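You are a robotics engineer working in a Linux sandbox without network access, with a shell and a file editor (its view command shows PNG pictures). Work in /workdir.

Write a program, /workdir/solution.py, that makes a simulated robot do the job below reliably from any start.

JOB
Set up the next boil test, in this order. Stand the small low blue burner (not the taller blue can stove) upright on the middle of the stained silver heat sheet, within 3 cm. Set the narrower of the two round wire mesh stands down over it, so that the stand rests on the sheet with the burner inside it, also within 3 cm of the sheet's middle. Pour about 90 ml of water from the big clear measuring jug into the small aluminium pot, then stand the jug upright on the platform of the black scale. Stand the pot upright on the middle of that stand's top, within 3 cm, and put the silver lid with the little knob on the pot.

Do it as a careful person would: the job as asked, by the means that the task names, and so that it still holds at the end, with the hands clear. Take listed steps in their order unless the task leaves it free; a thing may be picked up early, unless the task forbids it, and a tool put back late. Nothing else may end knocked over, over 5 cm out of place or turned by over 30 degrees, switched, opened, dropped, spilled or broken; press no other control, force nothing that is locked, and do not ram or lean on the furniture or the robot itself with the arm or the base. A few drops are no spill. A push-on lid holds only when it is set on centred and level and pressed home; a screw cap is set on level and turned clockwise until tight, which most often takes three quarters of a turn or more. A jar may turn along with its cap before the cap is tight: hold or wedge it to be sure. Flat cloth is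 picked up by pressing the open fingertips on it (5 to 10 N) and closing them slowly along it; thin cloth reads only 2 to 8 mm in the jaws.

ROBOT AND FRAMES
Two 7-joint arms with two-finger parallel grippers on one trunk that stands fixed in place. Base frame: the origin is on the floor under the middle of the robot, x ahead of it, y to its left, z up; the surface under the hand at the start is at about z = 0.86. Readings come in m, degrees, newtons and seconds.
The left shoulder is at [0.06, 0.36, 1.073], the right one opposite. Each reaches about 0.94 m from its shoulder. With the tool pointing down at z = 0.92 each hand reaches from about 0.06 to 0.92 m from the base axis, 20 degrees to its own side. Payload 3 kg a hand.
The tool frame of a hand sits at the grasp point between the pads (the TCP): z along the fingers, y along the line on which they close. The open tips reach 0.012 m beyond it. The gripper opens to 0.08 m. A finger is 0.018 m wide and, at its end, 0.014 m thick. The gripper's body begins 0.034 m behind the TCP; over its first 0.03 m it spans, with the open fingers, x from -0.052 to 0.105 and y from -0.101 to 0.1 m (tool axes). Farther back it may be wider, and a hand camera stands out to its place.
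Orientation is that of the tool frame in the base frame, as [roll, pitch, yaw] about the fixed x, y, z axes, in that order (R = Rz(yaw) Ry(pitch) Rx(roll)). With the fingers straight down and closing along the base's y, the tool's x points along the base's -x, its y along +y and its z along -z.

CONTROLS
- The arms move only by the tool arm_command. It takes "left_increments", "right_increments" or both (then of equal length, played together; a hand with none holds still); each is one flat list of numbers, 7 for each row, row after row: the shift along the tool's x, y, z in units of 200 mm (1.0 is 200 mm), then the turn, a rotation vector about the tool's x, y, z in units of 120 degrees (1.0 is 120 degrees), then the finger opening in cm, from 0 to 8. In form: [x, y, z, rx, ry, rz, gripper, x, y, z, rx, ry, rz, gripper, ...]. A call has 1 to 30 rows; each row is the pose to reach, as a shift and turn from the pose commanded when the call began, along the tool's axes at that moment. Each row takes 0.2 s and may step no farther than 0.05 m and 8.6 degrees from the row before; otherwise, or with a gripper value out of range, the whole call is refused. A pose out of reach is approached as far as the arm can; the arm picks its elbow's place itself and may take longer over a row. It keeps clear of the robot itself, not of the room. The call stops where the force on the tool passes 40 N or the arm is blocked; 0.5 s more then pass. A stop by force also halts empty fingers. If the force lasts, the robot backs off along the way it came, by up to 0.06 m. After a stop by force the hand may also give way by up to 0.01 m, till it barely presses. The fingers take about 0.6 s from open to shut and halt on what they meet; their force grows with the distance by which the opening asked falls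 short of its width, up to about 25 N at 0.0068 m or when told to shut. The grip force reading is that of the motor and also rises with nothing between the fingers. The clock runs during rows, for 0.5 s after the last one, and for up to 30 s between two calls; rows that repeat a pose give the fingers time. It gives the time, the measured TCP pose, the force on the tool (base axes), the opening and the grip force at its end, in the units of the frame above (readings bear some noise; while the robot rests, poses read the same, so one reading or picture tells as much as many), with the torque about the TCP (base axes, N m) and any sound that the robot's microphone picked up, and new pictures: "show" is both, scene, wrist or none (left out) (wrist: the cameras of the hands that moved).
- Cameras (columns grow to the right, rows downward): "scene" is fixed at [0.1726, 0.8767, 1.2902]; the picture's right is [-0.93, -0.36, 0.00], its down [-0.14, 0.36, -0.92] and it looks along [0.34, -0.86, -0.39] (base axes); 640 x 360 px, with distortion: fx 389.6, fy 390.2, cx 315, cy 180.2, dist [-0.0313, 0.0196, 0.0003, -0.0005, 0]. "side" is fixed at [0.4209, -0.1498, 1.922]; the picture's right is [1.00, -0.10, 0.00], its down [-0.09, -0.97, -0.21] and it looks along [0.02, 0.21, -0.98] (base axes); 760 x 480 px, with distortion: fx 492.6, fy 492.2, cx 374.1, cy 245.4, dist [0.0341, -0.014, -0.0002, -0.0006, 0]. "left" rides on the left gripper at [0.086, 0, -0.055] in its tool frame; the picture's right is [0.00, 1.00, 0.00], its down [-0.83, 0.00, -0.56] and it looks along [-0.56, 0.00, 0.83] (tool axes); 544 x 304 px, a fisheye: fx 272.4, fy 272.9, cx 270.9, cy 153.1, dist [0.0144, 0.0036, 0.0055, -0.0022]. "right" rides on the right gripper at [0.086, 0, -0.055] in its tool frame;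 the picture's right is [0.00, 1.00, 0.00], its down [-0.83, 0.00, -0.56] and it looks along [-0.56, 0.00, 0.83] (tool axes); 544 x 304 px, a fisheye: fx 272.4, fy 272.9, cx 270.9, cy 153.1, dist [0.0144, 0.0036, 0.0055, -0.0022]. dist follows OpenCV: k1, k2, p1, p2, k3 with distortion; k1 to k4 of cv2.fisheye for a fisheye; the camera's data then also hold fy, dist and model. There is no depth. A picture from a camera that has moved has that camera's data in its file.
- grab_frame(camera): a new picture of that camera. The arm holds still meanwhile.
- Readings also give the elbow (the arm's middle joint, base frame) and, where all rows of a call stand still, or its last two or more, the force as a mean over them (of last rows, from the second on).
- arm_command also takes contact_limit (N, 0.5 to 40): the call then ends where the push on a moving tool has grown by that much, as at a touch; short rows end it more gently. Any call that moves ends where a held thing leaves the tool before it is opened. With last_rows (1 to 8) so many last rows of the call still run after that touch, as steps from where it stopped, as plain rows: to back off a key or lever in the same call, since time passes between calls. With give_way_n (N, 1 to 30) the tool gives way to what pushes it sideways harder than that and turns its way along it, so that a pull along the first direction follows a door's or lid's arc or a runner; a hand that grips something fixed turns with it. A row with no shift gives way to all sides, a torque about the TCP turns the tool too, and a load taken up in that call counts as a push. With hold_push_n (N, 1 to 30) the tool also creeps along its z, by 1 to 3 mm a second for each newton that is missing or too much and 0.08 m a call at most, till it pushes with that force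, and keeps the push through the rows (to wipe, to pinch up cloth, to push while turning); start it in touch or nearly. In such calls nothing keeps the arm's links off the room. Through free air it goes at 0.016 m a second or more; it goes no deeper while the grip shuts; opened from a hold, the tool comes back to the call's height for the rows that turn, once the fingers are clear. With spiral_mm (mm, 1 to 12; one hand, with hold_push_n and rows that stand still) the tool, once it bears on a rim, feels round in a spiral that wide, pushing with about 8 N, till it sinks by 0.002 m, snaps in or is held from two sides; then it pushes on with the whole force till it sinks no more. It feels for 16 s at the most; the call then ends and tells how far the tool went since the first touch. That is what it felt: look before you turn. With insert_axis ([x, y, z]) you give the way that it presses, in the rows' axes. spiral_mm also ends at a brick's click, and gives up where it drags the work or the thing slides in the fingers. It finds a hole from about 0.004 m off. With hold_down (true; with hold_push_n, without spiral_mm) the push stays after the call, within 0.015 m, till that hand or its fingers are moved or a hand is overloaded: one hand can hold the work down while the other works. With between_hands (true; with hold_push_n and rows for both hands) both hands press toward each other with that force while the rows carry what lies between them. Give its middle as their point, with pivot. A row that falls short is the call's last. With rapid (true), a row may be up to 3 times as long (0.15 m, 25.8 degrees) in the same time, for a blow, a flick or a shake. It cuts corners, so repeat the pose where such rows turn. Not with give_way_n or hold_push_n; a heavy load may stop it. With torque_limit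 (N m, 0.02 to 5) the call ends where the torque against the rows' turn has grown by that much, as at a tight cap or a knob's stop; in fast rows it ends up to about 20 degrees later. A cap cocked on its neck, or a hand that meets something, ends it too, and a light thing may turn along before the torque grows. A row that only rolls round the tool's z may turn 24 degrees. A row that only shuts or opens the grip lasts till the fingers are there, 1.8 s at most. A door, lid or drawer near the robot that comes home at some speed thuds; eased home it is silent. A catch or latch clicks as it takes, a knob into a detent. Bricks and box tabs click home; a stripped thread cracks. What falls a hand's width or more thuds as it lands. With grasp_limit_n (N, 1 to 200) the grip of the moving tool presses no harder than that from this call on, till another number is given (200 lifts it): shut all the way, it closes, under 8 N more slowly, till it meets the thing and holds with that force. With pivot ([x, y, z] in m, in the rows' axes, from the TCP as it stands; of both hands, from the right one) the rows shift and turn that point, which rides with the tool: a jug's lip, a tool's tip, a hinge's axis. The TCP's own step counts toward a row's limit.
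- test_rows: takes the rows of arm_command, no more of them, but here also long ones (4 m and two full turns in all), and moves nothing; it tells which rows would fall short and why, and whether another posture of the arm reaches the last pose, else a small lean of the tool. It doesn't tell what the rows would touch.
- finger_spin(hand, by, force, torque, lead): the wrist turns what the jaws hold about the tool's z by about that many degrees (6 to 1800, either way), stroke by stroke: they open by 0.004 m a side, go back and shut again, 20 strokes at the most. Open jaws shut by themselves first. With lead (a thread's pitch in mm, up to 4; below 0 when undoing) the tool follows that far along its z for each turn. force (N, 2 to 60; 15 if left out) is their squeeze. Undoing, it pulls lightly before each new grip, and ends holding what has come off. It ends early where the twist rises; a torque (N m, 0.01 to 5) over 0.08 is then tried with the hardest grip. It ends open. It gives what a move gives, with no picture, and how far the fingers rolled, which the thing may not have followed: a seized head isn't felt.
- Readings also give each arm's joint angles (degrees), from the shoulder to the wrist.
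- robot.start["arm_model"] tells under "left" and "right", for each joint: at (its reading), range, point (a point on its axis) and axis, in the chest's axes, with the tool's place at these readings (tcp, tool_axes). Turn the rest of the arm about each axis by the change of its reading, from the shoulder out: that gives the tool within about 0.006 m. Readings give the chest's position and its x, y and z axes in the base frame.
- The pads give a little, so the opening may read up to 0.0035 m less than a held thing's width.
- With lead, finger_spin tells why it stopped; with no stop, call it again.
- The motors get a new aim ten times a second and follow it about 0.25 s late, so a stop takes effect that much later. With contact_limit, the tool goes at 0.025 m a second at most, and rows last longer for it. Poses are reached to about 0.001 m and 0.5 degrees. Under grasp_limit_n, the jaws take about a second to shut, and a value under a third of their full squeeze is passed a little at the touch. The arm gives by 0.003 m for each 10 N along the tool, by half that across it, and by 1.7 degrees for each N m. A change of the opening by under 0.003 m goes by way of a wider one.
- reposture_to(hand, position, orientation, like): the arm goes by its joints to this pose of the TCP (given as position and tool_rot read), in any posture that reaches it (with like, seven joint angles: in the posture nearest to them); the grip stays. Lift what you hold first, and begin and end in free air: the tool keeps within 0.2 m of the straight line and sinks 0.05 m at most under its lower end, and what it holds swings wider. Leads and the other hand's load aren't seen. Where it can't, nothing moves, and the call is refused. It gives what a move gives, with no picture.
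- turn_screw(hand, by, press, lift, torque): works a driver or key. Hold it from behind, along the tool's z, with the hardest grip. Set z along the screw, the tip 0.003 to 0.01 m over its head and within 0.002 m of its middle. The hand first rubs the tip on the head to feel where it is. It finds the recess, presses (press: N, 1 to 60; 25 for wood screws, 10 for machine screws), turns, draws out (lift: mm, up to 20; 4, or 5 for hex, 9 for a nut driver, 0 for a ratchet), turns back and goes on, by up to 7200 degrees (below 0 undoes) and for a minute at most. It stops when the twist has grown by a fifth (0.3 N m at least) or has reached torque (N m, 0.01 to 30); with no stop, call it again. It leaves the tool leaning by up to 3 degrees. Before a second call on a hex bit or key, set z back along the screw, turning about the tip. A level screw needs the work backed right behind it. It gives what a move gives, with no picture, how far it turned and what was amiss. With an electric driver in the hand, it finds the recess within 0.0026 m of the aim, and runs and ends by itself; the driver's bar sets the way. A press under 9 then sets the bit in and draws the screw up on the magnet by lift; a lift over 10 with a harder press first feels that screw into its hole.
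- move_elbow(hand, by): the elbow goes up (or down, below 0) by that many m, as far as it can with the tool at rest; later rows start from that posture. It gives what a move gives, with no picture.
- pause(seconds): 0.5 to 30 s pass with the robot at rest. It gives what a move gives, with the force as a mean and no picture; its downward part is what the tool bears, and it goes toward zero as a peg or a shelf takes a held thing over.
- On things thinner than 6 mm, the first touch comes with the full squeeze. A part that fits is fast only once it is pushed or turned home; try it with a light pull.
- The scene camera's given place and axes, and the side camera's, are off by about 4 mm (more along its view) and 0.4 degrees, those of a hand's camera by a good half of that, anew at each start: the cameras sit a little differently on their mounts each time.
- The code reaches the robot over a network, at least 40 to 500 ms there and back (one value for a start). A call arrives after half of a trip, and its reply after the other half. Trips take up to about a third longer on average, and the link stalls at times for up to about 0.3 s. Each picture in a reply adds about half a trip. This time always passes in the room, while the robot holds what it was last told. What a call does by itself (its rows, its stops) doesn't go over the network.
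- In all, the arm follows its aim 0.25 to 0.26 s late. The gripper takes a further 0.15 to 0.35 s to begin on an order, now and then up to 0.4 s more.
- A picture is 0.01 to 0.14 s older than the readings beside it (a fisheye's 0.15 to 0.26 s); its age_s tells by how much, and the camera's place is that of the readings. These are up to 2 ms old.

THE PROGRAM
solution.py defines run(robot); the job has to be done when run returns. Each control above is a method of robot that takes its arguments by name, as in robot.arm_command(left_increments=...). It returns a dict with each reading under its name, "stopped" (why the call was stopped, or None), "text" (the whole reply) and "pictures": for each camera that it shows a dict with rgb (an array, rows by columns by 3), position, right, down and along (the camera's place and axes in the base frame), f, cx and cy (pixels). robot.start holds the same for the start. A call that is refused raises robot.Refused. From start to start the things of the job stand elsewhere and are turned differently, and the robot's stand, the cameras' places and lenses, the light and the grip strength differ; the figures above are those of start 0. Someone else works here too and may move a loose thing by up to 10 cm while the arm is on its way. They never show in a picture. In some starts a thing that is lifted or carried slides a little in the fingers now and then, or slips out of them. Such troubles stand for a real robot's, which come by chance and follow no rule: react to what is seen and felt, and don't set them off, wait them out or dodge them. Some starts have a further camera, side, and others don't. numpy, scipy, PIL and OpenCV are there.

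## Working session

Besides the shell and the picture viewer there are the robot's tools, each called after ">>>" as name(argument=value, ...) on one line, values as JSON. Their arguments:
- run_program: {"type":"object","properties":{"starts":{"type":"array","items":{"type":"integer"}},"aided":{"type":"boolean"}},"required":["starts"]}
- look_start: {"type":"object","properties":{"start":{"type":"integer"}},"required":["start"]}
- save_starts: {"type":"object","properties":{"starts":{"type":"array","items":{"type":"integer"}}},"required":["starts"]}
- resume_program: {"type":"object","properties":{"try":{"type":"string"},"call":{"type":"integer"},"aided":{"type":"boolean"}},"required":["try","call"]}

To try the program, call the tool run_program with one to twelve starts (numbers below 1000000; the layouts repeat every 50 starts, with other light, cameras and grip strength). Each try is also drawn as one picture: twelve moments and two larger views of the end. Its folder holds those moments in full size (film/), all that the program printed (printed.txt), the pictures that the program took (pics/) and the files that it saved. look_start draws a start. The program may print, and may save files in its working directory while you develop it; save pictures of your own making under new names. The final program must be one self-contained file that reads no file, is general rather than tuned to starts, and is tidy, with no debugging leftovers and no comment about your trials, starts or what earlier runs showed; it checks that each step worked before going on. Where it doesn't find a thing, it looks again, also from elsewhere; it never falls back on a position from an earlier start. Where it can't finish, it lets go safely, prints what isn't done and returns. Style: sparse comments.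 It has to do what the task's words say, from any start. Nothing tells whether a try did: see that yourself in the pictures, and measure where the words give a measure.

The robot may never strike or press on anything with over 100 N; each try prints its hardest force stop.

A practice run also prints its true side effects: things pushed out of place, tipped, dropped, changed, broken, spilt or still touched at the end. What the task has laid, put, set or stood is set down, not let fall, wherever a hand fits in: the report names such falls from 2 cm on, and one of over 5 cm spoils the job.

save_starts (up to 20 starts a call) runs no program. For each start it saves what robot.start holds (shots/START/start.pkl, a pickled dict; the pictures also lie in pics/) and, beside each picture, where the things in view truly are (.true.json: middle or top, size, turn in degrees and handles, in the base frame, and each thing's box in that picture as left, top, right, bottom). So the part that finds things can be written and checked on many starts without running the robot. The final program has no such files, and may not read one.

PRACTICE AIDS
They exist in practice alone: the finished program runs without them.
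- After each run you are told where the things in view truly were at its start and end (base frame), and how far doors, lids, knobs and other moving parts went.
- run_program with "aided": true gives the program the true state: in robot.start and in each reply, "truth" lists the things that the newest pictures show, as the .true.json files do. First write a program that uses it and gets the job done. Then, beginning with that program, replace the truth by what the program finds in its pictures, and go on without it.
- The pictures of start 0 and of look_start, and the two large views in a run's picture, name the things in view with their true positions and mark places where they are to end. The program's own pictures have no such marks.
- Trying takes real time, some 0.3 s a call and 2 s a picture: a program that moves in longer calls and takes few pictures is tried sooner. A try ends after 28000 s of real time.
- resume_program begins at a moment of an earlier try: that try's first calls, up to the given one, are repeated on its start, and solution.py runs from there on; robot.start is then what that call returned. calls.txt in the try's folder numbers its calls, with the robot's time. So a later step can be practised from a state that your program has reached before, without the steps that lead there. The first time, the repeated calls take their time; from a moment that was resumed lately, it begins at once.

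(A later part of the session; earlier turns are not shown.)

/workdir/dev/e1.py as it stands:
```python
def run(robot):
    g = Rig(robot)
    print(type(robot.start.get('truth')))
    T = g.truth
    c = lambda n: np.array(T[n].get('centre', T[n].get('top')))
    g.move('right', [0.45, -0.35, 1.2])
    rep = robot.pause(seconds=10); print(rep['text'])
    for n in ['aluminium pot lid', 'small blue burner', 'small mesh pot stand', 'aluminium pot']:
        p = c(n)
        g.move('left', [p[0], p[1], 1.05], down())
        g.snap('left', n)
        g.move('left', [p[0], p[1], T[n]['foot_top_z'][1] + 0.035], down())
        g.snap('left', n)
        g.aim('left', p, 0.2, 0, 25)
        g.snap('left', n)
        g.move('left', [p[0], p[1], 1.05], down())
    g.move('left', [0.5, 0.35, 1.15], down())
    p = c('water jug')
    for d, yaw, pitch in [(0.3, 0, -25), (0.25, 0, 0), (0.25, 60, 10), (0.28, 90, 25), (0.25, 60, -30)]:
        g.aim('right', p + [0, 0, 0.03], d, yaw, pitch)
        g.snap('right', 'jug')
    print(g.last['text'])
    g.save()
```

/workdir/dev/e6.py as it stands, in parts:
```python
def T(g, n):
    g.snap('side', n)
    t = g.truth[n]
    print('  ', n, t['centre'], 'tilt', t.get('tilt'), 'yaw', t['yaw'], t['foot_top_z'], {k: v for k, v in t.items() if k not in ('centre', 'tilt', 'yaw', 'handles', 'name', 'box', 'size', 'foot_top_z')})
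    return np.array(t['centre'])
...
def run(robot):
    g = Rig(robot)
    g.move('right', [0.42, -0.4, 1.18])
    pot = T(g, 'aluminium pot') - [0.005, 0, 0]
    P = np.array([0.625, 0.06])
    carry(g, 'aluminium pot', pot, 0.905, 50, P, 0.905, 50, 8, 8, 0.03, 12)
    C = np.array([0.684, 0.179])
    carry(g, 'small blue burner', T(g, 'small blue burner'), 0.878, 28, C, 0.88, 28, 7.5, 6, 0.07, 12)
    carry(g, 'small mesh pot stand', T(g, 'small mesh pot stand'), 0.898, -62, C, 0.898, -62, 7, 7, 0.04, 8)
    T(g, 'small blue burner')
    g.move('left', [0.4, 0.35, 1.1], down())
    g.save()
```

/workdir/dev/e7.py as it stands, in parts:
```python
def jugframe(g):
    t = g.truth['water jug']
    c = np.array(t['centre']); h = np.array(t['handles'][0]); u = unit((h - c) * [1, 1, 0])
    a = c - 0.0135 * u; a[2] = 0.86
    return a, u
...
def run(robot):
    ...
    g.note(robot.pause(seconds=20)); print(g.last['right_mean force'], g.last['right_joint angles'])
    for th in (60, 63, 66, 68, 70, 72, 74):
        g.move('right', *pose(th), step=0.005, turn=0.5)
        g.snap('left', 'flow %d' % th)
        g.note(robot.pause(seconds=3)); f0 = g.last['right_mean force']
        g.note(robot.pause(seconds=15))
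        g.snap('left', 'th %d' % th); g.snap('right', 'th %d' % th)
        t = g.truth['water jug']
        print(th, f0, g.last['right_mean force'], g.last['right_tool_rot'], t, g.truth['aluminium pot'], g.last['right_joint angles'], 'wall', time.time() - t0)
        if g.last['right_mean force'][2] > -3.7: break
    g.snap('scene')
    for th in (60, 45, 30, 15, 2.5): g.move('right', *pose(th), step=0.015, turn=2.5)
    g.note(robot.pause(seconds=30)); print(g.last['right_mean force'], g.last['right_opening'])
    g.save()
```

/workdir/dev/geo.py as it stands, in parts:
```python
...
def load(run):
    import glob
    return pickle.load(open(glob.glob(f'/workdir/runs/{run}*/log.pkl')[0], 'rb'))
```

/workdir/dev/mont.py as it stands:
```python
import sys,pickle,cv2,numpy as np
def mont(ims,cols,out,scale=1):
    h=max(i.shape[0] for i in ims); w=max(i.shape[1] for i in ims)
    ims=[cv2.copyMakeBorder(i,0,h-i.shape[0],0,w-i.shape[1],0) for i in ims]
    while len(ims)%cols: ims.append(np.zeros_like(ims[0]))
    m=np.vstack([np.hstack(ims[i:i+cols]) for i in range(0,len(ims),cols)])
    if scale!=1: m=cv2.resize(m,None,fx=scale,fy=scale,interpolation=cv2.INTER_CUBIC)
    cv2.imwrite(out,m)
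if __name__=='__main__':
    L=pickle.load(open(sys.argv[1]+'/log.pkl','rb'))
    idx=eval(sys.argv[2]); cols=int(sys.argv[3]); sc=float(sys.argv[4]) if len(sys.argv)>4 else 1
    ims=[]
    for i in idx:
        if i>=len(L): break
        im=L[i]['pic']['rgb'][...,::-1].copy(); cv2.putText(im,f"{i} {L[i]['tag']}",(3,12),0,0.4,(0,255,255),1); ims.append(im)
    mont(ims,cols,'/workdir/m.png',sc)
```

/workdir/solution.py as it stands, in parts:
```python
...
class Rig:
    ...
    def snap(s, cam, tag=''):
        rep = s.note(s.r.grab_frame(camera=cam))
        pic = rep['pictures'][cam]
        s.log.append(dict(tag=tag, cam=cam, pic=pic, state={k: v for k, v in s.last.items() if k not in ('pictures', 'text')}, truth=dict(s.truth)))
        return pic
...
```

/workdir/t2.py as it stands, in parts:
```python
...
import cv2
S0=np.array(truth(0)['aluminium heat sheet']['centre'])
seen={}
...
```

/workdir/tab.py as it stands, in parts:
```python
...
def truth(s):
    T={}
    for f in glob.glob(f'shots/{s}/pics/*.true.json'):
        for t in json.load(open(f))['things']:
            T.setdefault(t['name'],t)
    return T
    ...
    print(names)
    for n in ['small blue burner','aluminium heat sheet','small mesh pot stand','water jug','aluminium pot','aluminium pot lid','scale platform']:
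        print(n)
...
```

View /workdir/m.png

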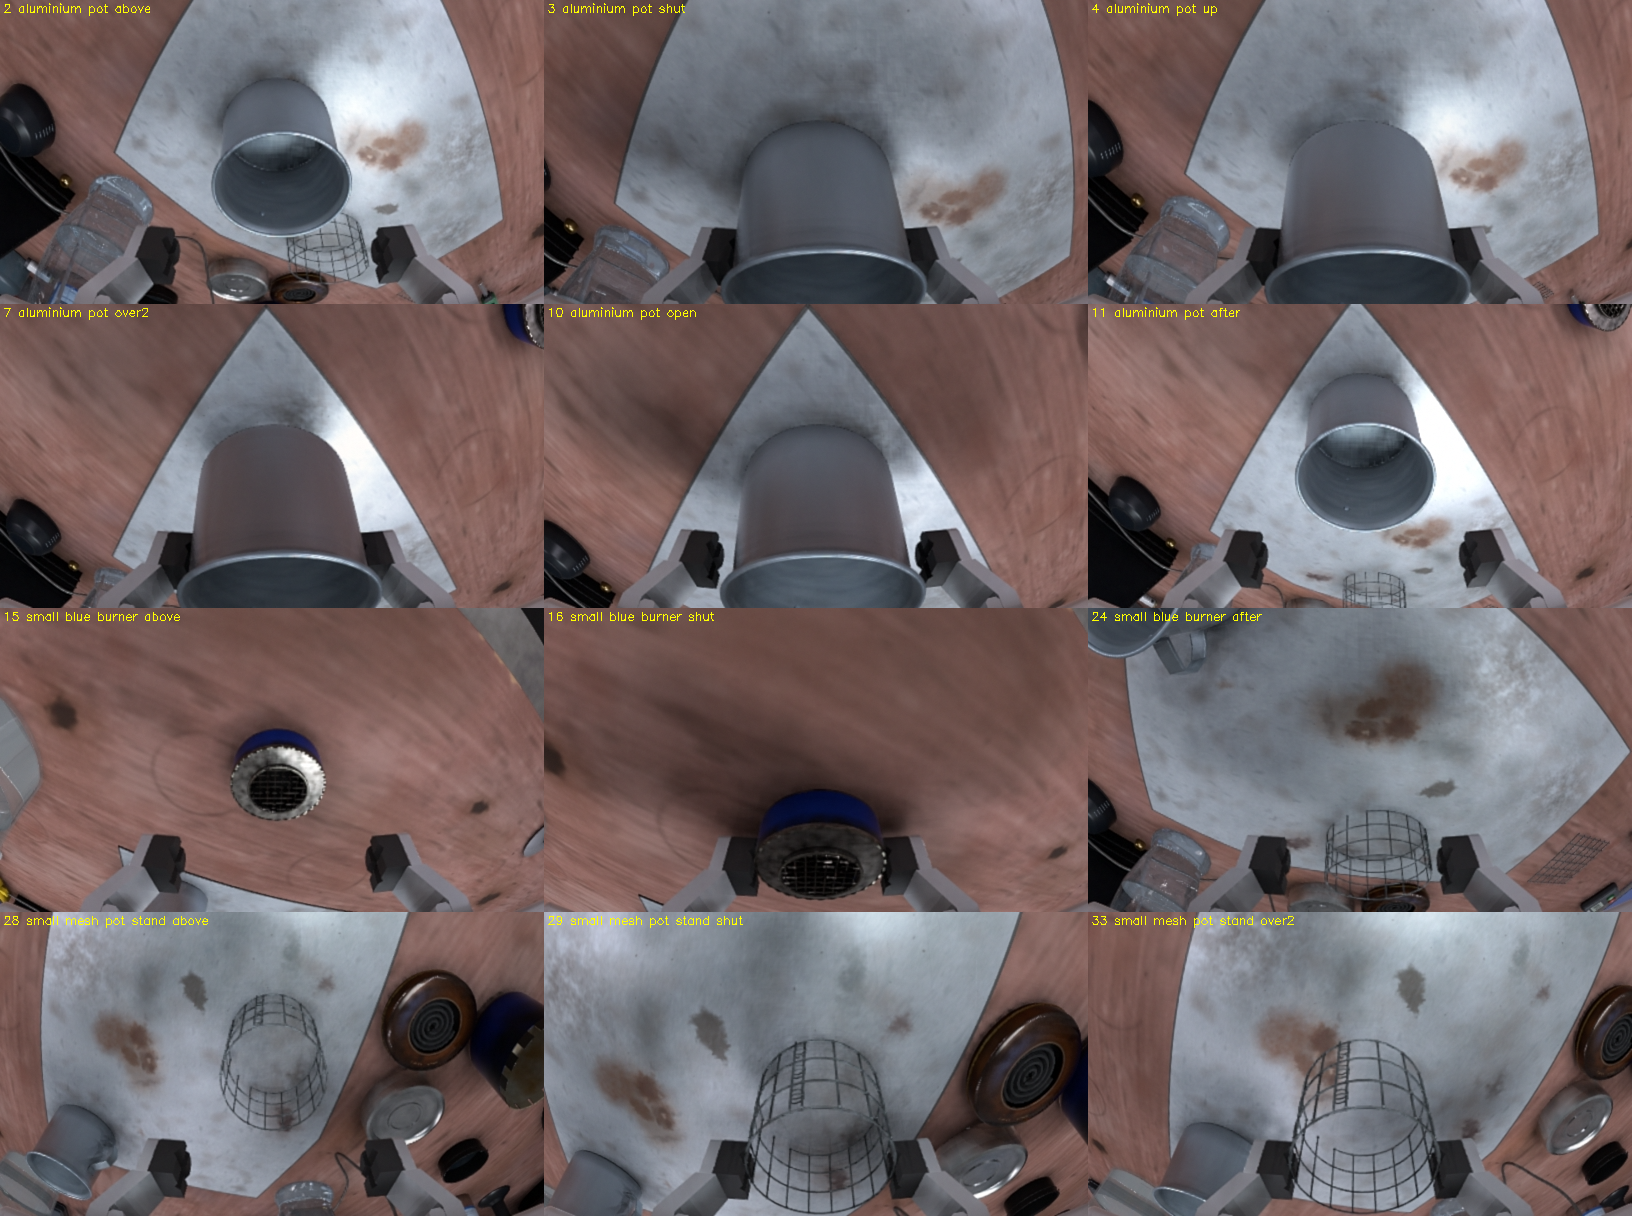

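```bash
cd /workdir/dev; cat > core.py <<'E'
"""Sets up the boil test: burner, mesh stand, 90 ml of water, jug on the scale, pot and lid."""
from dataclasses import dataclass, replace

import cv2
import numpy as np
from scipy.optimize import least_squares
from scipy.spatial.transform import Rotation

TABLE = 0.86
SHEET = TABLE + 0.002
UP = np.array([0.0, 0.0, 1.0])
SHOULDERS = {'left': np.array([0.06, 0.36]), 'right': np.array([0.06, -0.36])}


class Trouble(Exception):
    """The job cannot go on."""


def norm(v):
    return np.linalg.norm(v, axis=-1)


def heading(degrees):
    a = np.radians(degrees)
    return np.stack([np.cos(a), np.sin(a), 0 * a], -1)


def azimuth(v):
    return np.degrees(np.arctan2(v[1], v[0]))


def wrap(degrees, period=360):
    return (degrees + period / 2) % period - period / 2


def turn(axis, degrees):
    return Rotation.from_rotvec(np.asarray(axis, float) * degrees, degrees=True).as_matrix()


def angle(R, S):
    return np.degrees(Rotation.from_matrix(R.T @ S).magnitude())


def down(yaw, pitch=0):
    """Tool axes with the fingers down, swung toward the heading yaw by pitch."""
    return turn(UP, yaw) @ turn([0, 1, 0], -pitch) @ np.diag([-1.0, 1.0, -1.0])


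def at(point, z):
    return np.array([point[0], point[1], z])


@dataclass
class Thing:
    name: str
    base: np.ndarray
    yaw: float = 0.0
    tilt: float = 0.0

    def columns(self):
        """Upright cylinders that cover it, as (foot, radius, height)."""
        return [(self.base + out * heading(self.yaw), r, h) for out, r, h in COLUMNS[self.name]]


COLUMNS = {
    'burner': [(0, 0.025, 0.022)],
    'lid': [(0, 0.034, 0.021)],
    'pot': [(0, 0.034, 0.059), (0.040, 0.009, 0.050)],
    'stand': [(-0.0075, 0.028, 0.037), (0.0075, 0.028, 0.037)],
    'jug': [(0, 0.060, 0.145), (0.085, 0.020, 0.145), (-0.060, 0.014, 0.145)],
    'scale': [(0, 0.085, 0.0)],
}


def outline(thing):
    ring = heading(np.arange(0, 360, 30))
    return np.concatenate([foot + r * ring + k * h * UP for foot, r, h in thing.columns() for k in (0, 1)])


def hand_points(opening):
    """Points on the fingers, body, camera and wrist in the tool frame."""
    half = opening / 2
    finger = [(half, 0.012), (half + 0.014, 0.012), (half + 0.024, -0.015)]
    points = [(x, s * y, z) for x in (-0.009, 0.009) for s in (-1, 1) for y, z in finger]
    points += [(x, y, -0.034) for x in (-0.024, 0.024) for y in np.linspace(-0.102, 0.102, 9)]
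    points += [(x, y, -0.045) for x in (-0.053, 0.07, 0.11) for y in (-0.018, 0.018)]
    points += [0.06 * heading(a) - 0.09 * UP for a in range(0, 360, 45)]
    return np.array(points)


def clearance(points, things):
    """Least gap between points (last two axes) and things."""
    gap = np.ones(points.shape[:-2])
    for thing in things:
        for foot, r, h in thing.columns():
            each = np.maximum(norm(points[..., :2] - foot[:2]) - r, points[..., 2] - foot[2] - h)
            gap = np.minimum(gap, each.min(-1))
    return gap


class Arm:
    """One arm, moved by poses in the base frame."""

    def __init__(self, robot, side):
        self.robot, self.side = robot, side
        self.reading = robot.start
        self.grip = 8.0
        self.load = None
        self.p, self.R = self.measured()
        self.yaw = self.reachable_yaw(azimuth(-self.R[:, 0]), self.p)

    def read(self, name):
        return np.array(self.reading[f'{self.side}_{name}'])

    def measured(self):
        return self.read('position'), Rotation.from_euler('xyz', self.read('tool_rot'), degrees=True).as_matrix()

    def bearing(self, point):
        return azimuth(point[:2] - SHOULDERS[self.side])

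    def wrist_angle(self, yaw, point):
        """Last joint's angle from the middle of its range, with the fingers down."""
        return (yaw - self.bearing(point)) * (1 if self.side == 'left' else -1) + 45

    def reachable_yaw(self, yaw, point):
        return min((wrap(yaw) + k for k in (-360, 0, 360)), key=lambda a: abs(self.wrist_angle(a, point)))

    def follow(self, poses, **options):
        """Runs through the poses and returns why it stopped short, or None."""
        for first in range(0, len(poses), 30):
            rows = []
            for p, R in poses[first:first + 30]:
                spin = Rotation.from_matrix(self.R.T @ R).as_rotvec(degrees=True)
                rows += [*(self.R.T @ (p - self.p) / 0.2), *(spin / 120), self.grip]
            self.reading = self.robot.arm_command(**{f'{self.side}_increments': [float(v) for v in rows]}, **options)
            self.p, self.R = p, R
            here, axes = self.measured()
            stopped = self.reading['stopped']
            if not stopped and (norm(here - p) > 0.012 or angle(axes, R) > 4):
                stopped = 'fell short'
            if stopped:
                self.p, self.R = here, axes
                return stopped
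        return None

    def move(self, p=None, R=None, yaw=None, step=0.035, swing=7.0, **options):
        """Straight move that eases in and out; with yaw, the wrist turns to it the way that its range allows."""
        p = self.p if p is None else np.asarray(p, float)
        spin = 0.0 if yaw is None else yaw - self.yaw
        if R is None:
            R = self.R if yaw is None else down(yaw)
        rest = Rotation.from_matrix(self.R.T @ turn(UP, -spin) @ R).as_rotvec(degrees=True)
        rows = max(norm(p - self.p) / step, (abs(spin) + norm(rest)) / swing)
        speed = np.minimum(1, np.minimum.reduce([k := np.arange(1, int(rows) + 4), k[::-1]]) / 3)
        while speed.sum() < rows:
            speed = np.insert(speed, len(speed) // 2, 1.0)
        poses = [(self.p + (p - self.p) * s, turn(UP, spin * s) @ self.R @ turn(rest, s))
                 for s in np.cumsum(speed) / speed.sum()]
        before = self.R
        stopped = self.follow(poses, **options)
        if stopped:
            done = min(range(len(poses)), key=lambda i: angle(poses[i][1], self.R) + 1e3 * norm(poses[i][0] - self.p))
            spin *= np.cumsum(speed)[done] / speed.sum()
        self.yaw += spin
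        return stopped

    def settle(self, p, R=None):
        """Creeps to p until the measured position agrees."""
        R = self.R if R is None else R
        for _ in range(3):
            self.move(p, R, step=0.008, swing=2)
            here, axes = self.measured()
            if norm(here - p) < 0.0008 and angle(axes, R) < 0.6:
                break
            self.p, self.R = here, axes

    def fingers(self, opening, force=200):
        self.grip = 100 * opening
        self.follow([(self.p, self.R)] * 6, grasp_limit_n=force)

    def pause(self, seconds):
        self.reading = self.robot.pause(seconds=seconds)
E
cat > job.py <<'E'


@dataclass
class Grip:
    height: float
    width: float
    opening: float
    force: float


GRIPS = {
    'burner': Grip(0.017, 0.048, 0.072, 20),
    'stand': Grip(0.036, 0.055, 0.070, 10),
    'pot': Grip(0.042, 0.062, 0.080, 20),
    'lid': Grip(0.023, 0.014, 0.040, 15),
    'jug': Grip(0.116, 0.048, 0.072, 200),
}
JUG_GRIP_OUT = 0.079
JUG_LIP = np.array([-0.0725, 0.0, 0.145])
HOVER = 0.06


class Job:
    def __init__(self, robot, eyes):
        self.left, self.right = Arm(robot, 'left'), Arm(robot, 'right')
        self.eyes = eyes
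        self.things = {}
        self.middle = None

    # Moving about

    def others(self, *names):
        return [t for t in self.things.values() if t.name not in names]

    def carried(self, arm):
        """The load as it hangs in the hand."""
        name, offset, yaw = arm.load
        return Thing(name, arm.p + arm.R @ offset, arm.yaw + yaw)

    def bulk(self, arm):
        points = hand_points(arm.grip / 100 if arm.load is None else GRIPS[arm.load[0]].width)
        if arm.load is None:
            return points
        return np.concatenate([points, (outline(self.carried(arm)) - arm.p) @ arm.R])

    def travel(self, arm, p, yaw, pitch=0, gap=0.015):
        """Goes to a pose, as low as the things on the way allow."""
        step = 0.035 if arm.load is None else 0.02
        points = self.bulk(arm)
        things = self.others(arm.load[0]) if arm.load else self.others()
        shares = np.linspace(0, 1, 40)
        lean = np.degrees(np.arcsin(arm.R[2, 0]))
        sweep = np.array([points @ down(arm.yaw + (yaw - arm.yaw) * s, -lean + (pitch + lean) * s).T
                          + at(arm.p + (p - arm.p) * s, 0) for s in shares])
        level = arm.p[2] + (p[2] - arm.p[2]) * shares
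        stopped = None
        if clearance(sweep + level[:, None, None] * UP, things).min() < gap:
            z = min(arm.p[2], p[2])
            while clearance(sweep + z * UP, things).min() < gap:
                z += 0.004
            if z > arm.p[2]:
                stopped = arm.move(at(arm.p, z), step=step)
            stopped = stopped or arm.move(at(p, max(z, p[2]) if z < arm.p[2] else z), down(yaw, pitch), yaw, step=step)
        return stopped or arm.move(p, down(yaw, pitch), yaw, step=step)

    def park(self, arm):
        side = 1 if arm is self.left else -1
        self.travel(arm, np.array([0.38, side * 0.42, 1.16]), 0)

    def hand_gap(self, name, base, yaw, opening):
        """Room round the hand when it holds the named thing at base."""
        points = hand_points(opening) @ down(yaw).T + base + GRIPS[name].height * UP
        return float(clearance(points, self.others(name)))

    def hand_score(self, name, base, yaw, opening):
        wrist = abs(self.left.wrist_angle(yaw, base))
        if wrist > 150:
            return -1.0
        return min(self.hand_gap(name, base, yaw, opening), 0.02) - 2e-5 * wrist

    # Picking up and setting down

    def holds(self, arm):
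        return arm.load is not None and abs(arm.read('opening') - GRIPS[arm.load[0]].width) < 0.008

    def drop_load(self, arm):
        """Notes that the load has left the fingers."""
        name = arm.load[0]
        self.things[name] = replace(self.carried(arm), base=at(self.carried(arm).base, TABLE))
        arm.load = None
        arm.fingers(GRIPS[name].opening)

    def grasp_yaw(self, thing, target):
        grip = GRIPS[thing.name]
        yaws = np.arange(-240, 130, 5.0)
        if thing.name == 'stand':
            yaws = thing.yaw + np.array([-360, -180, 0, 180])
        elif thing.name == 'pot':
            yaws = yaws[abs(wrap(yaws - thing.yaw, 180)) < 45]
        return max(yaws, key=lambda yaw: self.hand_score(thing.name, thing.base, yaw, grip.opening)
                   - 2e-5 * abs(yaw - target))

    def pick(self, name, target_yaw):
        arm, grip = self.left, GRIPS[name]
        for _ in range(6):
            thing = self.things[name]
            yaw = self.grasp_yaw(thing, target_yaw)
            arm.grip = 100 * grip.opening
            self.travel(arm, thing.base + (grip.height + HOVER) * UP, yaw)
            seen = self.look(arm, name)
            if norm(seen.base - thing.base) > 0.015 or arm.p[2] > seen.base[2] + grip.height + HOVER + 0.01:
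                continue
            if name == 'stand':
                yaw += wrap(seen.yaw - yaw, 180)
            spot = seen.base + grip.height * UP
            arm.move(spot + 0.04 * UP, yaw=yaw, step=0.015)
            arm.settle(spot + 0.035 * UP)
            if not arm.move(spot, step=0.006, contact_limit=4):
                arm.fingers(0, grip.force)
                arm.load = (name, -grip.height * arm.R.T @ UP, seen.yaw - yaw)
                if self.holds(arm):
                    arm.move(spot + 0.015 * UP, step=0.008)
                if self.holds(arm):
                    return
                self.drop_load(arm)
            arm.move(spot + HOVER * UP, step=0.015)
        raise Trouble(f'could not pick up the {name}')

    def regard_load(self, arm):
        """Measures how the load hangs in the hand; False if it is gone."""
        seen = self.eyes.held(arm, self.carried(arm)) if self.holds(arm) else None
        if seen is None:
            self.drop_load(arm)
            return False
        here, axes = arm.measured()
        arm.load = (seen.name, axes.T @ (seen.base - here), seen.yaw - arm.yaw)
        return True

    def set_down(self, arm, base, yaw, above=0.012, opening=None):
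        """Sets the load down with its base at the given point; False if it was lost on the way."""
        name = arm.load[0]
        grip = GRIPS[name]
        self.travel(arm, base - down(yaw) @ arm.load[1] + above * UP, yaw, gap=0.008)
        if not self.regard_load(arm):
            return False
        spot = base - down(yaw) @ arm.load[1]
        arm.settle(spot + (above - 0.003) * UP, down(yaw))
        arm.move(spot - 0.006 * UP, step=0.003, contact_limit=2)
        debug('set', name, 'short by', round(1000 * (arm.measured()[0][2] - spot[2]), 1), arm.reading['stopped'], arm.read('opening'))
        self.things[name] = replace(self.carried(arm), base=base)
        arm.load = None
        arm.fingers(opening or grip.opening)
        arm.move(spot + HOVER * UP, step=0.012)
        return True

    def look(self, arm, name):
        seen = self.eyes.near(arm, self.things[name])
        if seen is None:
            seen = self.search(name)
        self.things[name] = seen
        return seen

    def search(self, name):
        arm = self.right if name == 'jug' else self.left
        for x, y in ((0.36, 0.25), (0.5, 0.15), (0.36, 0.1)):
            self.travel(arm, np.array([x, y if arm is self.left else -y, 1.2]), 0, -10)
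            seen = self.eyes.anywhere(arm, name)
            if seen:
                return seen
        raise Trouble(f'cannot find the {name}')

    # The steps

    def survey(self):
        self.travel(self.right, np.array([0.36, -0.22, 1.2]), 0, -10)
        self.travel(self.left, np.array([0.36, 0.25, 1.2]), 0, -10)
        self.things, self.middle = self.eyes.survey(self.left, self.right)
        self.park(self.right)

    def pour_spot(self):
        best = None
        for x in np.arange(-0.26, -0.05, 0.01):
            for y in np.arange(-0.25, 0.0, 0.01):
                spot = self.middle + [x, y, 0]
                edge = max(-0.115 - x, -0.17 - y)
                if abs(edge) < 0.04:
                    continue
                spot[2] = TABLE if edge > 0 else SHEET
                gap = clearance(outline(Thing('pot', spot)), self.others('pot'))
                score = min(gap, 0.05) - 0.1 * norm(spot[:2] - self.middle[:2] - [-0.07, -0.125])
                if best is None or score > best[0]:
                    best = score, spot
        return best[1]

    def clear_pot(self):
        for _ in range(4):
            spot = self.pour_spot()
            self.pick('pot', 20)
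            yaw = max(np.arange(-180, 100, 5.0), key=lambda a: self.hand_score('pot', spot, a, 0.08) - 5e-5 * abs(a - self.left.yaw))
            if self.set_down(self.left, spot, yaw) and norm(self.look(self.left, 'pot').base - spot) < 0.01:
                return
        raise Trouble('could not move the pot aside')

    def place_burner(self):
        for _ in range(4):
            stand = self.things['stand']
            away = at(self.middle - stand.base, 0)
            spot = self.middle + away / norm(away) * np.clip(0.067 - norm(away), 0, 0.014)
            yaw = max(np.arange(-180, 100, 5.0), key=lambda a: self.hand_score('burner', spot, a, 0.06))
            self.pick('burner', yaw)
            if self.set_down(self.left, spot, yaw, opening=0.06) and norm(self.look(self.left, 'burner').base - spot) < 0.01:
                return
        raise Trouble('could not place the burner')

    def place_stand(self):
        for _ in range(4):
            self.pick('stand', -60)
            arm = self.left
            burner = self.things['burner']
            del self.things['burner']
            arm.move(arm.p + 0.02 * UP, step=0.01)
            self.travel(arm, at(burner.base + 0.04 * heading(arm.yaw), arm.p[2] + 0.02), arm.yaw)
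            self.things['burner'] = burner
            burner = self.look(arm, 'burner')
            if self.set_down(arm, burner.base, arm.yaw, above=0.032) and norm(self.look(arm, 'stand').base - burner.base) < 0.012:
                return
        raise Trouble('could not place the stand')

    def pick_jug(self):
        arm, grip = self.right, GRIPS['jug']
        for _ in range(6):
            jug = self.things['jug']
            yaw = min((arm.reachable_yaw(jug.yaw + s, jug.base) for s in (-90, 90)),
                      key=lambda a: abs(arm.wrist_angle(a, jug.base)) - 60 * (abs(wrap(jug.yaw - a - 90)) < 1))
            arm.grip = 100 * grip.opening
            self.travel(arm, jug.base + JUG_GRIP_OUT * heading(jug.yaw) + (grip.height + HOVER) * UP, yaw)
            seen = self.look(arm, 'jug')
            if norm(seen.base - jug.base) > 0.015 or abs(wrap(seen.yaw - jug.yaw)) > 12:
                continue
            yaw += wrap(seen.yaw - jug.yaw)
            spot = seen.base + JUG_GRIP_OUT * heading(seen.yaw) + grip.height * UP
            arm.move(spot + 0.05 * UP, yaw=yaw, step=0.015)
            if not arm.move(spot, step=0.006, contact_limit=4):
                arm.fingers(0)
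                arm.load = ('jug', arm.R.T @ (seen.base - spot), seen.yaw - yaw)
                if self.holds(arm):
                    arm.move(spot + 0.03 * UP, step=0.006)
                if self.holds(arm):
                    return
                self.drop_load(arm)
            arm.move(spot + HOVER * UP, step=0.015)
        raise Trouble('could not pick up the jug')

    def pour(self):
        arm = self.right
        self.travel(self.left, np.array([0.3, 0.42, 1.12]), -30)
        self.pick_jug()
        self.regard_load(arm)
        name, offset, spin = arm.load
        yaw = arm.reachable_yaw(90 - spin, self.things['pot'].base)
        upright = down(yaw)
        lip = offset + upright.T @ (turn(UP, 90) @ JUG_LIP)
        arm.pause(20)
        full = arm.read('mean force')[2]

        def pose(tilt, pot, back=0.012):
            R = turn([1, 0, 0], tilt) @ upright
            low = 0.145 * np.cos(np.radians(tilt)) - 0.0245 * np.sin(np.radians(tilt))
            tip = at(pot.base + [0, back, 0], max(0.935, 0.906 + low))
            return tip - R @ lip, R

        pot = self.things['pot']
        start = pose(0, pot)[0] + [0, -0.08, 0]
        self.travel(arm, start, yaw)
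        self.eyes.held(arm, self.carried(arm))
        self.travel(self.left, at(pot.base + [-0.27, 0.16, 0], 1.06), -35, 10)
        pot = self.look(self.left, 'pot')
        ramp = np.arange(2, 51, 2.0)
        arm.follow([(pose(t, pot)[0] + [0, -0.08 * (1 - t / 50), 0], pose(t, pot)[1]) for t in ramp])
        pot = self.look(self.left, 'pot')
        arm.move(*pose(50, pot), step=0.01)
        self.eyes.held(arm, self.carried(arm))
        for tilt in np.arange(54, 68, 1.0):
            arm.move(*pose(tilt, pot), step=0.005, swing=1)
            arm.pause(2)
            force = arm.read('mean force')[2]
            self.look(self.left, 'pot')
            debug('tilt', tilt, 'true', self.eyes.truth['water jug']['tilt'], 'gone', round(force - full, 2), arm.read('moment'), arm.read('joint angles'))
            if force - full > 0.7:
                break
        arm.follow([pose(t, pot) for t in np.arange(tilt - 2, 49, -2.0)])
        arm.follow([(pose(t, pot)[0] + [0, -0.08 * (1 - t / 50), 0], pose(t, pot)[1]) for t in np.arange(48, -1, -2.0)])
        arm.pause(20)
        debug('poured', round(arm.read('mean force')[2] - full, 2))
        self.travel(self.left, np.array([0.3, 0.42, 1.12]), -30)

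    def place_jug(self):
        arm = self.right
        scale = self.things['scale']
        if not self.set_down(arm, scale.base, arm.yaw if arm.yaw < 90 else 120):
            raise Trouble('lost the jug')
        self.look(arm, 'jug')
        self.park(arm)

    def place_pot(self):
        arm = self.left
        for _ in range(4):
            pot = self.things['pot']
            self.travel(arm, pot.base + [0.06, 0, 0.12], 0, -20)
            self.look(arm, 'pot')
            self.pick('pot', -60)
            stand = self.things['stand']
            yaw = arm.yaw
            self.travel(arm, at(stand.base + 0.06 * heading(yaw), stand.base[2] + 0.037 + 0.042 + 0.03), yaw)
            stand = self.look(arm, 'stand')
            top = stand.base + 0.037 * UP
            if self.set_down(arm, top, yaw) and norm(self.look(arm, 'pot').base - top) < 0.01:
                return
        raise Trouble('could not place the pot')

    def place_lid(self):
        arm = self.left
        for _ in range(4):
            self.pick('lid', 0)
            pot = self.things['pot']
            yaw = 0
            self.travel(arm, at(pot.base + 0.05 * heading(yaw), pot.base[2] + 0.059 + 0.023 + 0.03), yaw)
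            pot = self.look(arm, 'pot')
            top = pot.base + 0.057 * UP
            if self.set_down(arm, top, yaw) and norm(self.look(arm, 'lid').base - top) < 0.006:
                return
        raise Trouble('could not place the lid')

    def run(self):
        for step in (self.survey, self.clear_pot, self.place_burner, self.place_stand, self.pour, self.place_jug,
                     self.place_pot, self.place_lid):
            debug('==', step.__name__)
            step()
        self.park(self.left)
E
cat > aid.py <<'E'


import pickle, time, traceback
NAMES = {'burner': 'small blue burner', 'stand': 'small mesh pot stand', 'pot': 'aluminium pot', 'lid': 'aluminium pot lid', 'jug': 'water jug', 'scale': 'scale platform'}
T0 = time.time(); LOG = []; CALLS = []; NOW = [0.0]; DBG = []
def debug(*a):
    DBG.append('%.0f/%.0f ' % (NOW[0], time.time() - T0) + ' '.join(str(x) for x in a))

class Spy:
    def __init__(s, robot): s._r = robot; s.start = robot.start; s.Refused = robot.Refused
    def __getattr__(s, k):
        f = getattr(s._r, k)
        def g(**kw):
            rep = f(**kw)
            if 'time' in rep: NOW[0] = rep['time']
            CALLS.append((k, kw, {a: b for a, b in rep.items() if a != 'pictures'}))
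            if rep.get('stopped') and 'as much as was asked' not in rep['stopped']: debug('STOP', rep['stopped'])
            return rep
        return g

def thing_from(name, t):
    if name == 'scale': return Thing(name, np.array(t['top']))
    b = at(t['centre'], t['foot_top_z'][0]); yaw = t['yaw']
    if name == 'jug': b = b - 0.0135 * heading(yaw)
    if name == 'pot': b = b - 0.005 * heading(yaw + 90); yaw += 125
    return Thing(name, b, yaw, t.get('tilt', 0))

class AidedEyes:
    def __init__(s, robot):
        s.robot = robot; s.truth = {t['name']: t for t in robot.start['truth']}
    def shot(s, arm, tag, prior=None):
        rep = s.robot.grab_frame(camera=arm.side)
        now = {t['name']: t for t in rep['truth']}
        for n, t in now.items():
            if n in s.truth and 'centre' in t and norm(np.subtract(t['centre'], s.truth[n]['centre'])) > 0.004 and not (arm.load and NAMES[arm.load[0]] == n):
                debug('   moved', n, s.truth[n]['centre'], '->', t['centre'], t['yaw'], t.get('tilt'))
        s.truth.update(now)
        LOG.append(dict(tag=tag, cam=arm.side, pic=rep['pictures'][arm.side], state={k: v for k, v in arm.reading.items() if k not in ('pictures', 'text')}, truth=dict(s.truth), now=list(now), load=arm.load,
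                        prior=None if prior is None else (prior.name, prior.base, prior.yaw), t=NOW[0]))
        return now
    def survey(s, left, right):
        s.shot(left, 'survey'); s.shot(right, 'survey')
        things = {n: thing_from(n, s.truth[k]) for n, k in NAMES.items()}
        return things, at(np.array(s.truth['aluminium heat sheet']['centre']) + [0.001, 0.006, 0], SHEET)
    def near(s, arm, thing):
        now = s.shot(arm, 'near ' + thing.name, thing)
        if NAMES[thing.name] in now:
            seen = thing_from(thing.name, now[NAMES[thing.name]])
            debug('near', thing.name, ((seen.base - thing.base) * 1000).round(1), 'yaw', seen.yaw, 'tilt', seen.tilt)
            return seen
        debug('not in view', thing.name)
    def held(s, arm, thing):
        now = s.shot(arm, 'held ' + thing.name, thing)
        seen = thing_from(thing.name, s.truth[NAMES[thing.name]])
        debug('held', thing.name, NAMES[thing.name] in now, ((seen.base - thing.base) * 1000).round(1), 'yaw', seen.yaw, 'tilt', seen.tilt, arm.read('opening'))
        return seen if NAMES[thing.name] in now else thing
    def anywhere(s, arm, name):
        now = s.shot(arm, 'any ' + name)
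        if NAMES[name] in now: return thing_from(name, now[NAMES[name]])

def run(robot):
    robot = Spy(robot)
    try:
        Job(robot, AidedEyes(robot)).run()
    except Exception:
        debug(traceback.format_exc()); print(traceback.format_exc()[-600:])
    debug('end')
    pickle.dump(LOG, open('log.pkl', 'wb')); pickle.dump(CALLS, open('calls.pkl', 'wb')); open('dbg.txt', 'w').write('\n'.join(DBG) + '\n')
    print(DBG[-1])
E
cat core.py job.py aid.py > ../solution.py; cd ..; python3 -c "import solution"; python3 - <<'E'
import sys; sys.path.insert(0,'/workdir')
import solution as S, numpy as np
R=S.down(30,-10); print(np.degrees(np.arcsin(R[2,0])), S.azimuth(-R[:,0]), R[:,2])
E
```

```text
10.0 29.999999999999996 [-0.15038373 -0.08682409 -0.98480775]
```

>>> run_program(starts=[1], aided=true)

```text
start 1: the program ran to its end; ended at 383 s after 178 calls; force stops 0; side effects: none; picture: runs/012_start1/film.png
truly, at the start (base frame, m): small blue burner middle [0.43, 0.164, 0.871], turned 127.0 degrees; aluminium heat sheet middle [0.744, 0.179, 0.861], turned -90.0 degrees; small mesh pot stand middle [0.789, 0.218, 0.88], turned -62.0 degrees; water jug middle [0.453, -0.018, 0.932], turned 64.0 degrees; aluminium pot middle [0.761, 0.113, 0.891], turned -90.0 degrees; scale platform top [0.562, -0.27, 0.878], turned -90.0 degrees; small mesh pot stand top top [0.789, 0.218, 0.898], turned -90.0 degrees; aluminium pot lid middle [0.42, 0.322, 0.87], turned -145.0 degrees; enamel mug middle [0.75, -0.32, 0.9], turned -120.0 degrees; black digital scale middle [0.54, -0.27, 0.869], turned -90.0 degrees; scale power button middle [0.482, -0.227, 0.876], slid to -0.0 (shut 0.0, open 0.002); white bottle cap middle [0.79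, -0.195, 0.867], turned -90.0 degrees; scale tare button middle [0.482, -0.313, 0.876], slid to -0.0 (shut 0.0, open 0.002); teaspoon middle [0.655, -0.35, 0.867], turned -87.0 degrees; kit bin lid middle [0.988, -0.075, 1.023], turned to -0.0 degrees (shut 0.0, open 110.0)
truly, at the end (base frame, m): small blue burner middle [0.748, 0.193, 0.873], turned 72.0 degrees; aluminium heat sheet middle [0.744, 0.179, 0.861], turned -90.0 degrees; small mesh pot stand middle [0.749, 0.2, 0.88], turned -98.0 degrees; water jug middle [0.562, -0.16, 0.939], turned 89.0 degrees; aluminium pot middle [0.751, 0.205, 0.928], turned -34.0 degrees; scale platform top [0.562, -0.271, 0.878], turned -90.0 degrees; small mesh pot stand top top [0.749, 0.2, 0.898], turned -126.0 degrees; aluminium pot lid middle [0.748, 0.2, 0.966], turned -95.0 degrees; scale tare button middle [0.482, -0.314, 0.876], slid to -0.0 (shut 0.0, open 0.002); scale power button middle [0.482, -0.228, 0.876], slid to -0.0 (shut 0.0, open 0.002); black digital scale middle [0.54, -0.271, 0.869], turned -90.0 degrees; teaspoon middle [0.655, -0.35, 0.867], turned -87.0 degrees; sponge middle [0.69, -0.515, 0.876]
truly, parts that move: scale power button slides from 0 (shut) to 2 (open) mm: -0 at the start, -0 to -0 on the way, -0 at the end; scale tare button slides from 0 (shut) to 2 (open) mm: -0 at the start, -0 to -0 on the way, -0 at the end; kit bin lid turns from 0 (shut) to 110 (open) degrees: -0 at the start, -0 to -0 on the way, -0 at the end; thermometer power button slides from 0 (shut) to 2 (open) mm: -0 at the start, -0 to -0 on the way, -0 at the end
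383/842 end
```

```bash
cd /workdir; cat runs/012_start1/dbg.txt | cut -c1-220
```

```text
0/0 == survey
8/8 == clear_pot
12/14 near pot [0. 0. 0.] yaw 35.0 tilt 0
26/29 held pot True [-0. -0. -1.] yaw 35.0 tilt 0 0.0615
30/33 set pot short by -1.3 stopped in row 7 (left hand): the force on the tool changed by as much as was asked; the commanded pose now lies on the row's line, as far along as the tool got 0.0615
35/40    moved aluminium pot [0.68, 0.055, 0.903] -> [0.681, 0.055, 0.891] -90.0 0
35/40 near pot [ 1. -0.  0.] yaw 35.0 tilt 0
35/40 == place_burner
44/49 near burner [0. 0. 0.] yaw 127.0 tilt 0
64/72 held burner True [0.6 0.2 0. ] yaw 87.0 tilt 0 0.0466
68/79 set burner short by -0.4 stopped in row 7 (left hand): the force on the tool changed by as much as was asked; the commanded pose now lies on the row's line, as far along as the tool got 0.0466
73/88    moved small blue burner [0.736, 0.178, 0.885] -> [0.735, 0.178, 0.873] 87.0 0
73/88    moved small mesh pot stand [0.789, 0.218, 0.88] -> [0.765, 0.261, 0.88] -67.0 0
73/88 near burner [-0.4  0.2  0. ] yaw 87.0 tilt 0
73/88 == place_stand
77/95    moved small mesh pot stand [0.765, 0.261, 0.88] -> [0.742, 0.302, 0.88] -72.0 0
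77/95 near stand [-47.  84.   0.] yaw -72.0 tilt 0
79/99 near stand [0. 0. 0.] yaw -72.0 tilt 0
96/122 near burner [0. 0. 0.] yaw 87.0 tilt 0
98/127 held stand True [ 0.  0. -1.] yaw -72.0 tilt 0 0.0545
104/134 set stand short by -1.0 stopped in row 13 (left hand): the force on the tool changed by as much as was asked; the commanded pose now lies on the row's line, as far along as the tool got 0.0545
108/141    moved small mesh pot stand [0.735, 0.178, 0.912] -> [0.735, 0.178, 0.88] -72.0 0
108/141 near stand [0. 0. 0.] yaw -72.0 tilt 0
108/141 == pour
117/150 near jug [0. 0. 0.] yaw 64.0 tilt 0
127/164 held jug True [ 3.  4. -6.] yaw 64.0 tilt 2 0.0481
156/200 held jug True [-0.8  2.   1.2] yaw 89.0 tilt 1 0.0481
159/208 near pot [-1. -2. -1.] yaw 35.0 tilt 0
165/226    moved small blue burner [0.735, 0.178, 0.873] -> [0.744, 0.188, 0.873] 76.0 0
165/226    moved small mesh pot stand [0.735, 0.178, 0.88] -> [0.744, 0.195, 0.88] -84.0 0
165/226    moved water jug [0.666, 0.068, 0.992] -> [0.677, 0.155, 1.009] 90.0 43
165/226    moved aluminium pot [0.68, 0.053, 0.891] -> [0.683, 0.155, 0.891] -90.0 1
165/226 near pot [  3. 102.   0.] yaw 35.0 tilt 1
170/248    moved small blue burner [0.744, 0.188, 0.873] -> [0.748, 0.193, 0.873] 72.0 0
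170/248    moved small mesh pot stand [0.744, 0.195, 0.88] -> [0.749, 0.2, 0.88] -98.0 0
170/248    moved aluminium pot [0.683, 0.155, 0.891] -> [0.677, 0.142, 0.891] -101.0 0
170/248 held jug True [  0.  -72.2 -60.8] yaw 90.0 tilt 47 0.0499
175/268 near pot [ -5.9 -12.    1. ] yaw 24.0 tilt 0
175/268 tilt 54.0 true 51 gone 0.0 [ 0.01 -0.01  0.  ] [20.6 60.6 41.5 52.4 13.5 40.1 24.8]
180/310 near pot [0. 0. 0.] yaw 24.0 tilt 0
180/310 tilt 55.0 true 52 gone -0.05 [-0.01  0.    0.02] [19.5 60.4 42.6 54.1 14.4 38.8 23.3]
185/325 near pot [0. 0. 0.] yaw 24.0 tilt 0
185/325 tilt 56.0 true 53 gone 0.06 [-0.01  0.   -0.03] [18.7 60.2 43.4 55.1 15.  38.2 22.5]
190/342 near pot [0. 0. 0.] yaw 24.0 tilt 0
190/342 tilt 57.0 true 54 gone 0.01 [-0.01 -0.03 -0.01] [17.6 60.  44.5 56.8 15.9 37.  21.2]
195/356 near pot [0. 0. 0.] yaw 24.0 tilt 0
195/356 tilt 58.0 true 55 gone 0.07 [-0.03 -0.01  0.  ] [16.5 59.9 45.6 58.2 16.8 35.9 19.8]
200/378 near pot [0. 0. 0.] yaw 24.0 tilt 0
200/378 tilt 59.0 true 56 gone -0.17 [-0.03  0.   -0.03] [15.3 59.9 46.9 59.8 17.8 34.7 18.2]
204/392 near pot [0. 0. 0.] yaw 24.0 tilt 0
204/392 tilt 60.0 true 57 gone 0.1 [-0.01  0.01  0.01] [14.2 60.  48.1 61.1 18.6 33.6 16.7]
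210/405 near pot [0. 0. 0.] yaw 24.0 tilt 0
210/405 tilt 61.0 true 58 gone 0.32 [-0.03  0.    0.02] [13.3 59.9 48.9 62.2 19.2 33.  15.8]
215/422 near pot [0. 0. 0.] yaw 24.0 tilt 0
215/422 tilt 62.0 true 59 gone 0.07 [-0.06 -0.01 -0.02] [12.4 60.1 50.  63.1 20.  32.2 14.4]
219/451 near pot [0. 0. 0.] yaw 24.0 tilt 0
219/451 tilt 63.0 true 60 gone -0.07 [-0.03 -0.01  0.01] [11.4 60.3 51.2 64.2 20.8 31.3 13. ]
224/488 near pot [0. 0. 0.] yaw 24.0 tilt 0
224/488 tilt 64.0 true 61 gone 0.29 [-0.03  0.02  0.  ] [10.2 60.6 52.5 65.5 21.6 30.4 11.3]
230/525 near pot [0. 0. 0.] yaw 24.0 tilt 0
230/525 tilt 65.0 true 62 gone 0.3 [-0.02  0.    0.01] [ 9.3 60.9 53.7 66.4 22.3 29.7  9.9]
234/570 near pot [0. 0. 0.] yaw 24.0 tilt 0
234/570 tilt 66.0 true 63 gone 0.64 [-0.07 -0.01  0.  ] [ 7.9 61.6 55.5 67.6 23.4 28.7  7.9]
239/620 near pot [0. 0. 0.] yaw 24.0 tilt 0
239/620 tilt 67.0 true 64 gone 0.92 [-0.05 -0.02 -0.03] [ 7.  61.9 56.5 68.4 23.9 28.1  6.7]
265/658 poured 0.9
268/662 == place_jug
270/666 held jug True [ -1.4 -64.8 -44.9] yaw 90.0 tilt 41 0.0493
287/690 set jug short by 8.9 stopped in row 3 (right hand): the force on the tool changed by as much as was asked; the commanded pose now lies on the row's line, as far along as the tool got 0.0481
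292/699    moved water jug [0.675, 0.256, 1.017] -> [0.562, -0.16, 0.939] 89.0 14
292/699    moved aluminium pot [0.677, 0.142, 0.891] -> [0.705, 0.036, 0.891] -39.0 0
292/699 near jug [ -0.2  96.5 -31. ] yaw 89.0 tilt 14
296/702 == place_pot
301/709 near pot [  29.8 -110.8    0. ] yaw 86.0 tilt 0
305/716 near pot [0. 0. 0.] yaw 86.0 tilt 0
324/747 near stand [14. 22.  0.] yaw -98.0 tilt 0
327/755 held pot True [-0.  2. -6.] yaw 88.0 tilt 0 0.0619
334/767 set pot short by 0.2 stopped in row 6 (left hand): the force on the tool changed by as much as was asked; the commanded pose now lies on the row's line, as far along as the tool got 0.0618
338/776    moved aluminium pot [0.752, 0.206, 0.934] -> [0.751, 0.204, 0.928] -34.0 0
338/776 near pot [-0.8 -0.1 -1. ] yaw 91.0 tilt 0
338/776 == place_lid
342/783 near lid [0. 0. 0.] yaw -145.0 tilt 0
364/814 near pot [0. 0. 0.] yaw 91.0 tilt 0
367/819 held lid True [-0.2  1.1 -1. ] yaw -95.0 tilt 0 0.0148
374/829 set lid short by 0.5 stopped in row 6 (left hand): the force on the tool changed by as much as was asked; the commanded pose now lies on the row's line, as far along as the tool got 0.0148
379/837    moved aluminium pot lid [0.748, 0.201, 0.977] -> [0.748, 0.2, 0.966] -95.0 4
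379/837 near lid [-0.2  0.1 -2. ] yaw -95.0 tilt 4
383/842 end
```

View /workdir/runs/012_start1/film.png

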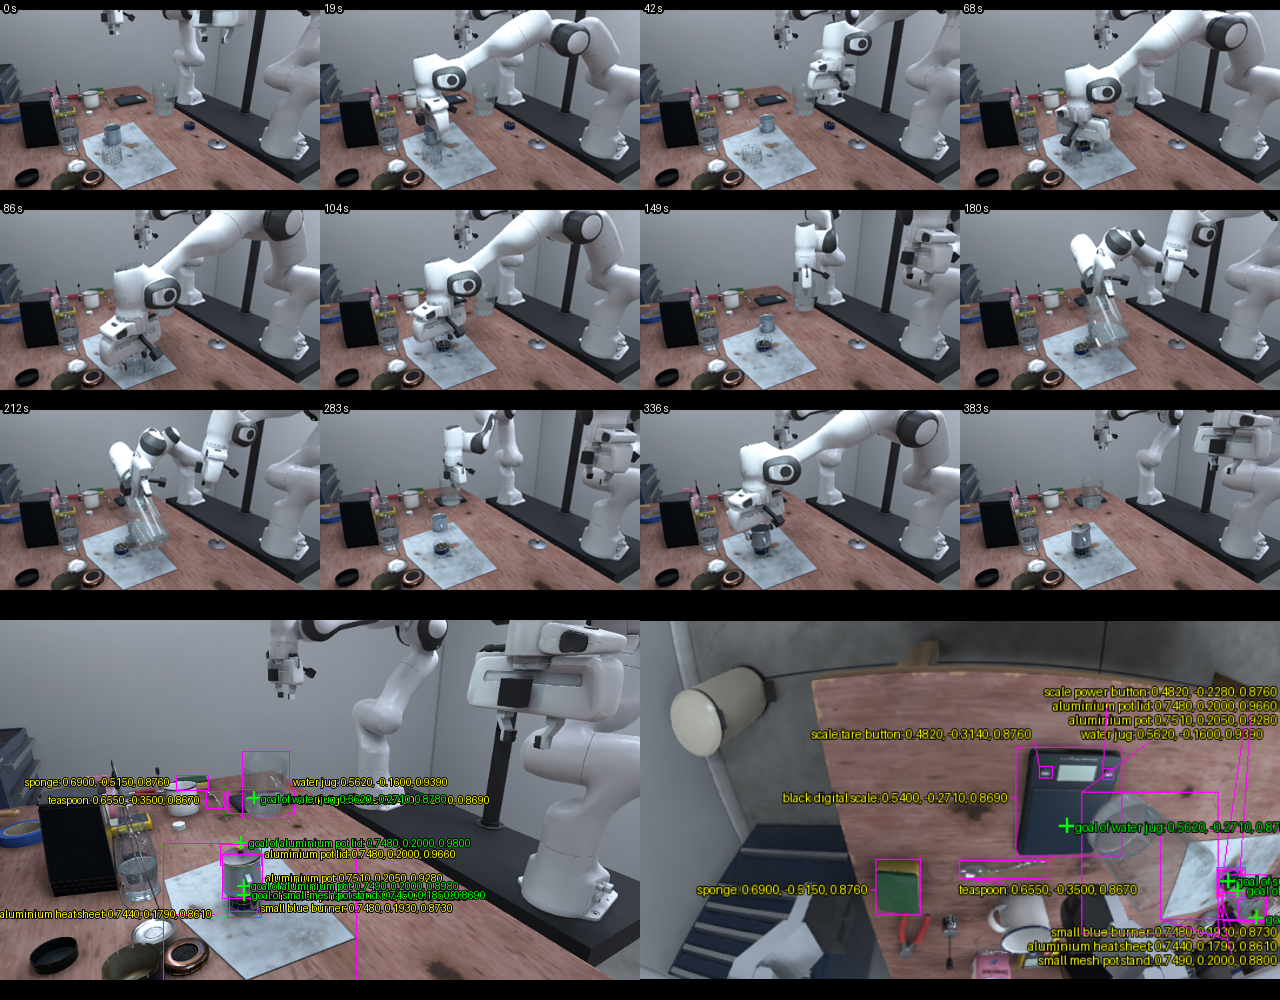

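```bash
cd /workdir; cat > dev/ls.py <<'E'
import sys,pickle
L=pickle.load(open(sys.argv[1]+'/log.pkl','rb'))
print(' | '.join(f"{i} {l['tag']} {l['cam'][0]} {l.get('t',0):.0f}" for i,l in enumerate(L)))
E
python3 dev/ls.py runs/012_start1; python3 dev/mont.py runs/012_start1 "[0,1,13,14,15,31,32,35,36,37,38,39,41,42,43]" 3 1
```

```text
0 survey l 5 | 1 survey r 5 | 2 near pot l 12 | 3 held pot l 26 | 4 near pot l 35 | 5 near burner l 44 | 6 held burner l 64 | 7 near burner l 73 | 8 near stand l 77 | 9 near stand l 79 | 10 near burner l 96 | 11 held stand l 98 | 12 near stand l 108 | 13 near jug r 117 | 14 held jug r 127 | 15 held jug r 156 | 16 near pot l 159 | 17 near pot l 165 | 18 held jug r 170 | 19 near pot l 175 | 20 near pot l 180 | 21 near pot l 185 | 22 near pot l 190 | 23 near pot l 195 | 24 near pot l 200 | 25 near pot l 204 | 26 near pot l 210 | 27 near pot l 215 | 28 near pot l 219 | 29 near pot l 224 | 30 near pot l 230 | 31 near pot l 234 | 32 near pot l 239 | 33 held jug r 270 | 34 near jug r 292 | 35 near pot l 301 | 36 near pot l 305 | 37 near stand l 324 | 38 held pot l 327 | 39 near pot l 338 | 40 near lid l 342 | 41 near pot l 364 | 42 held lid l 367 | 43 near lid l 379
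```

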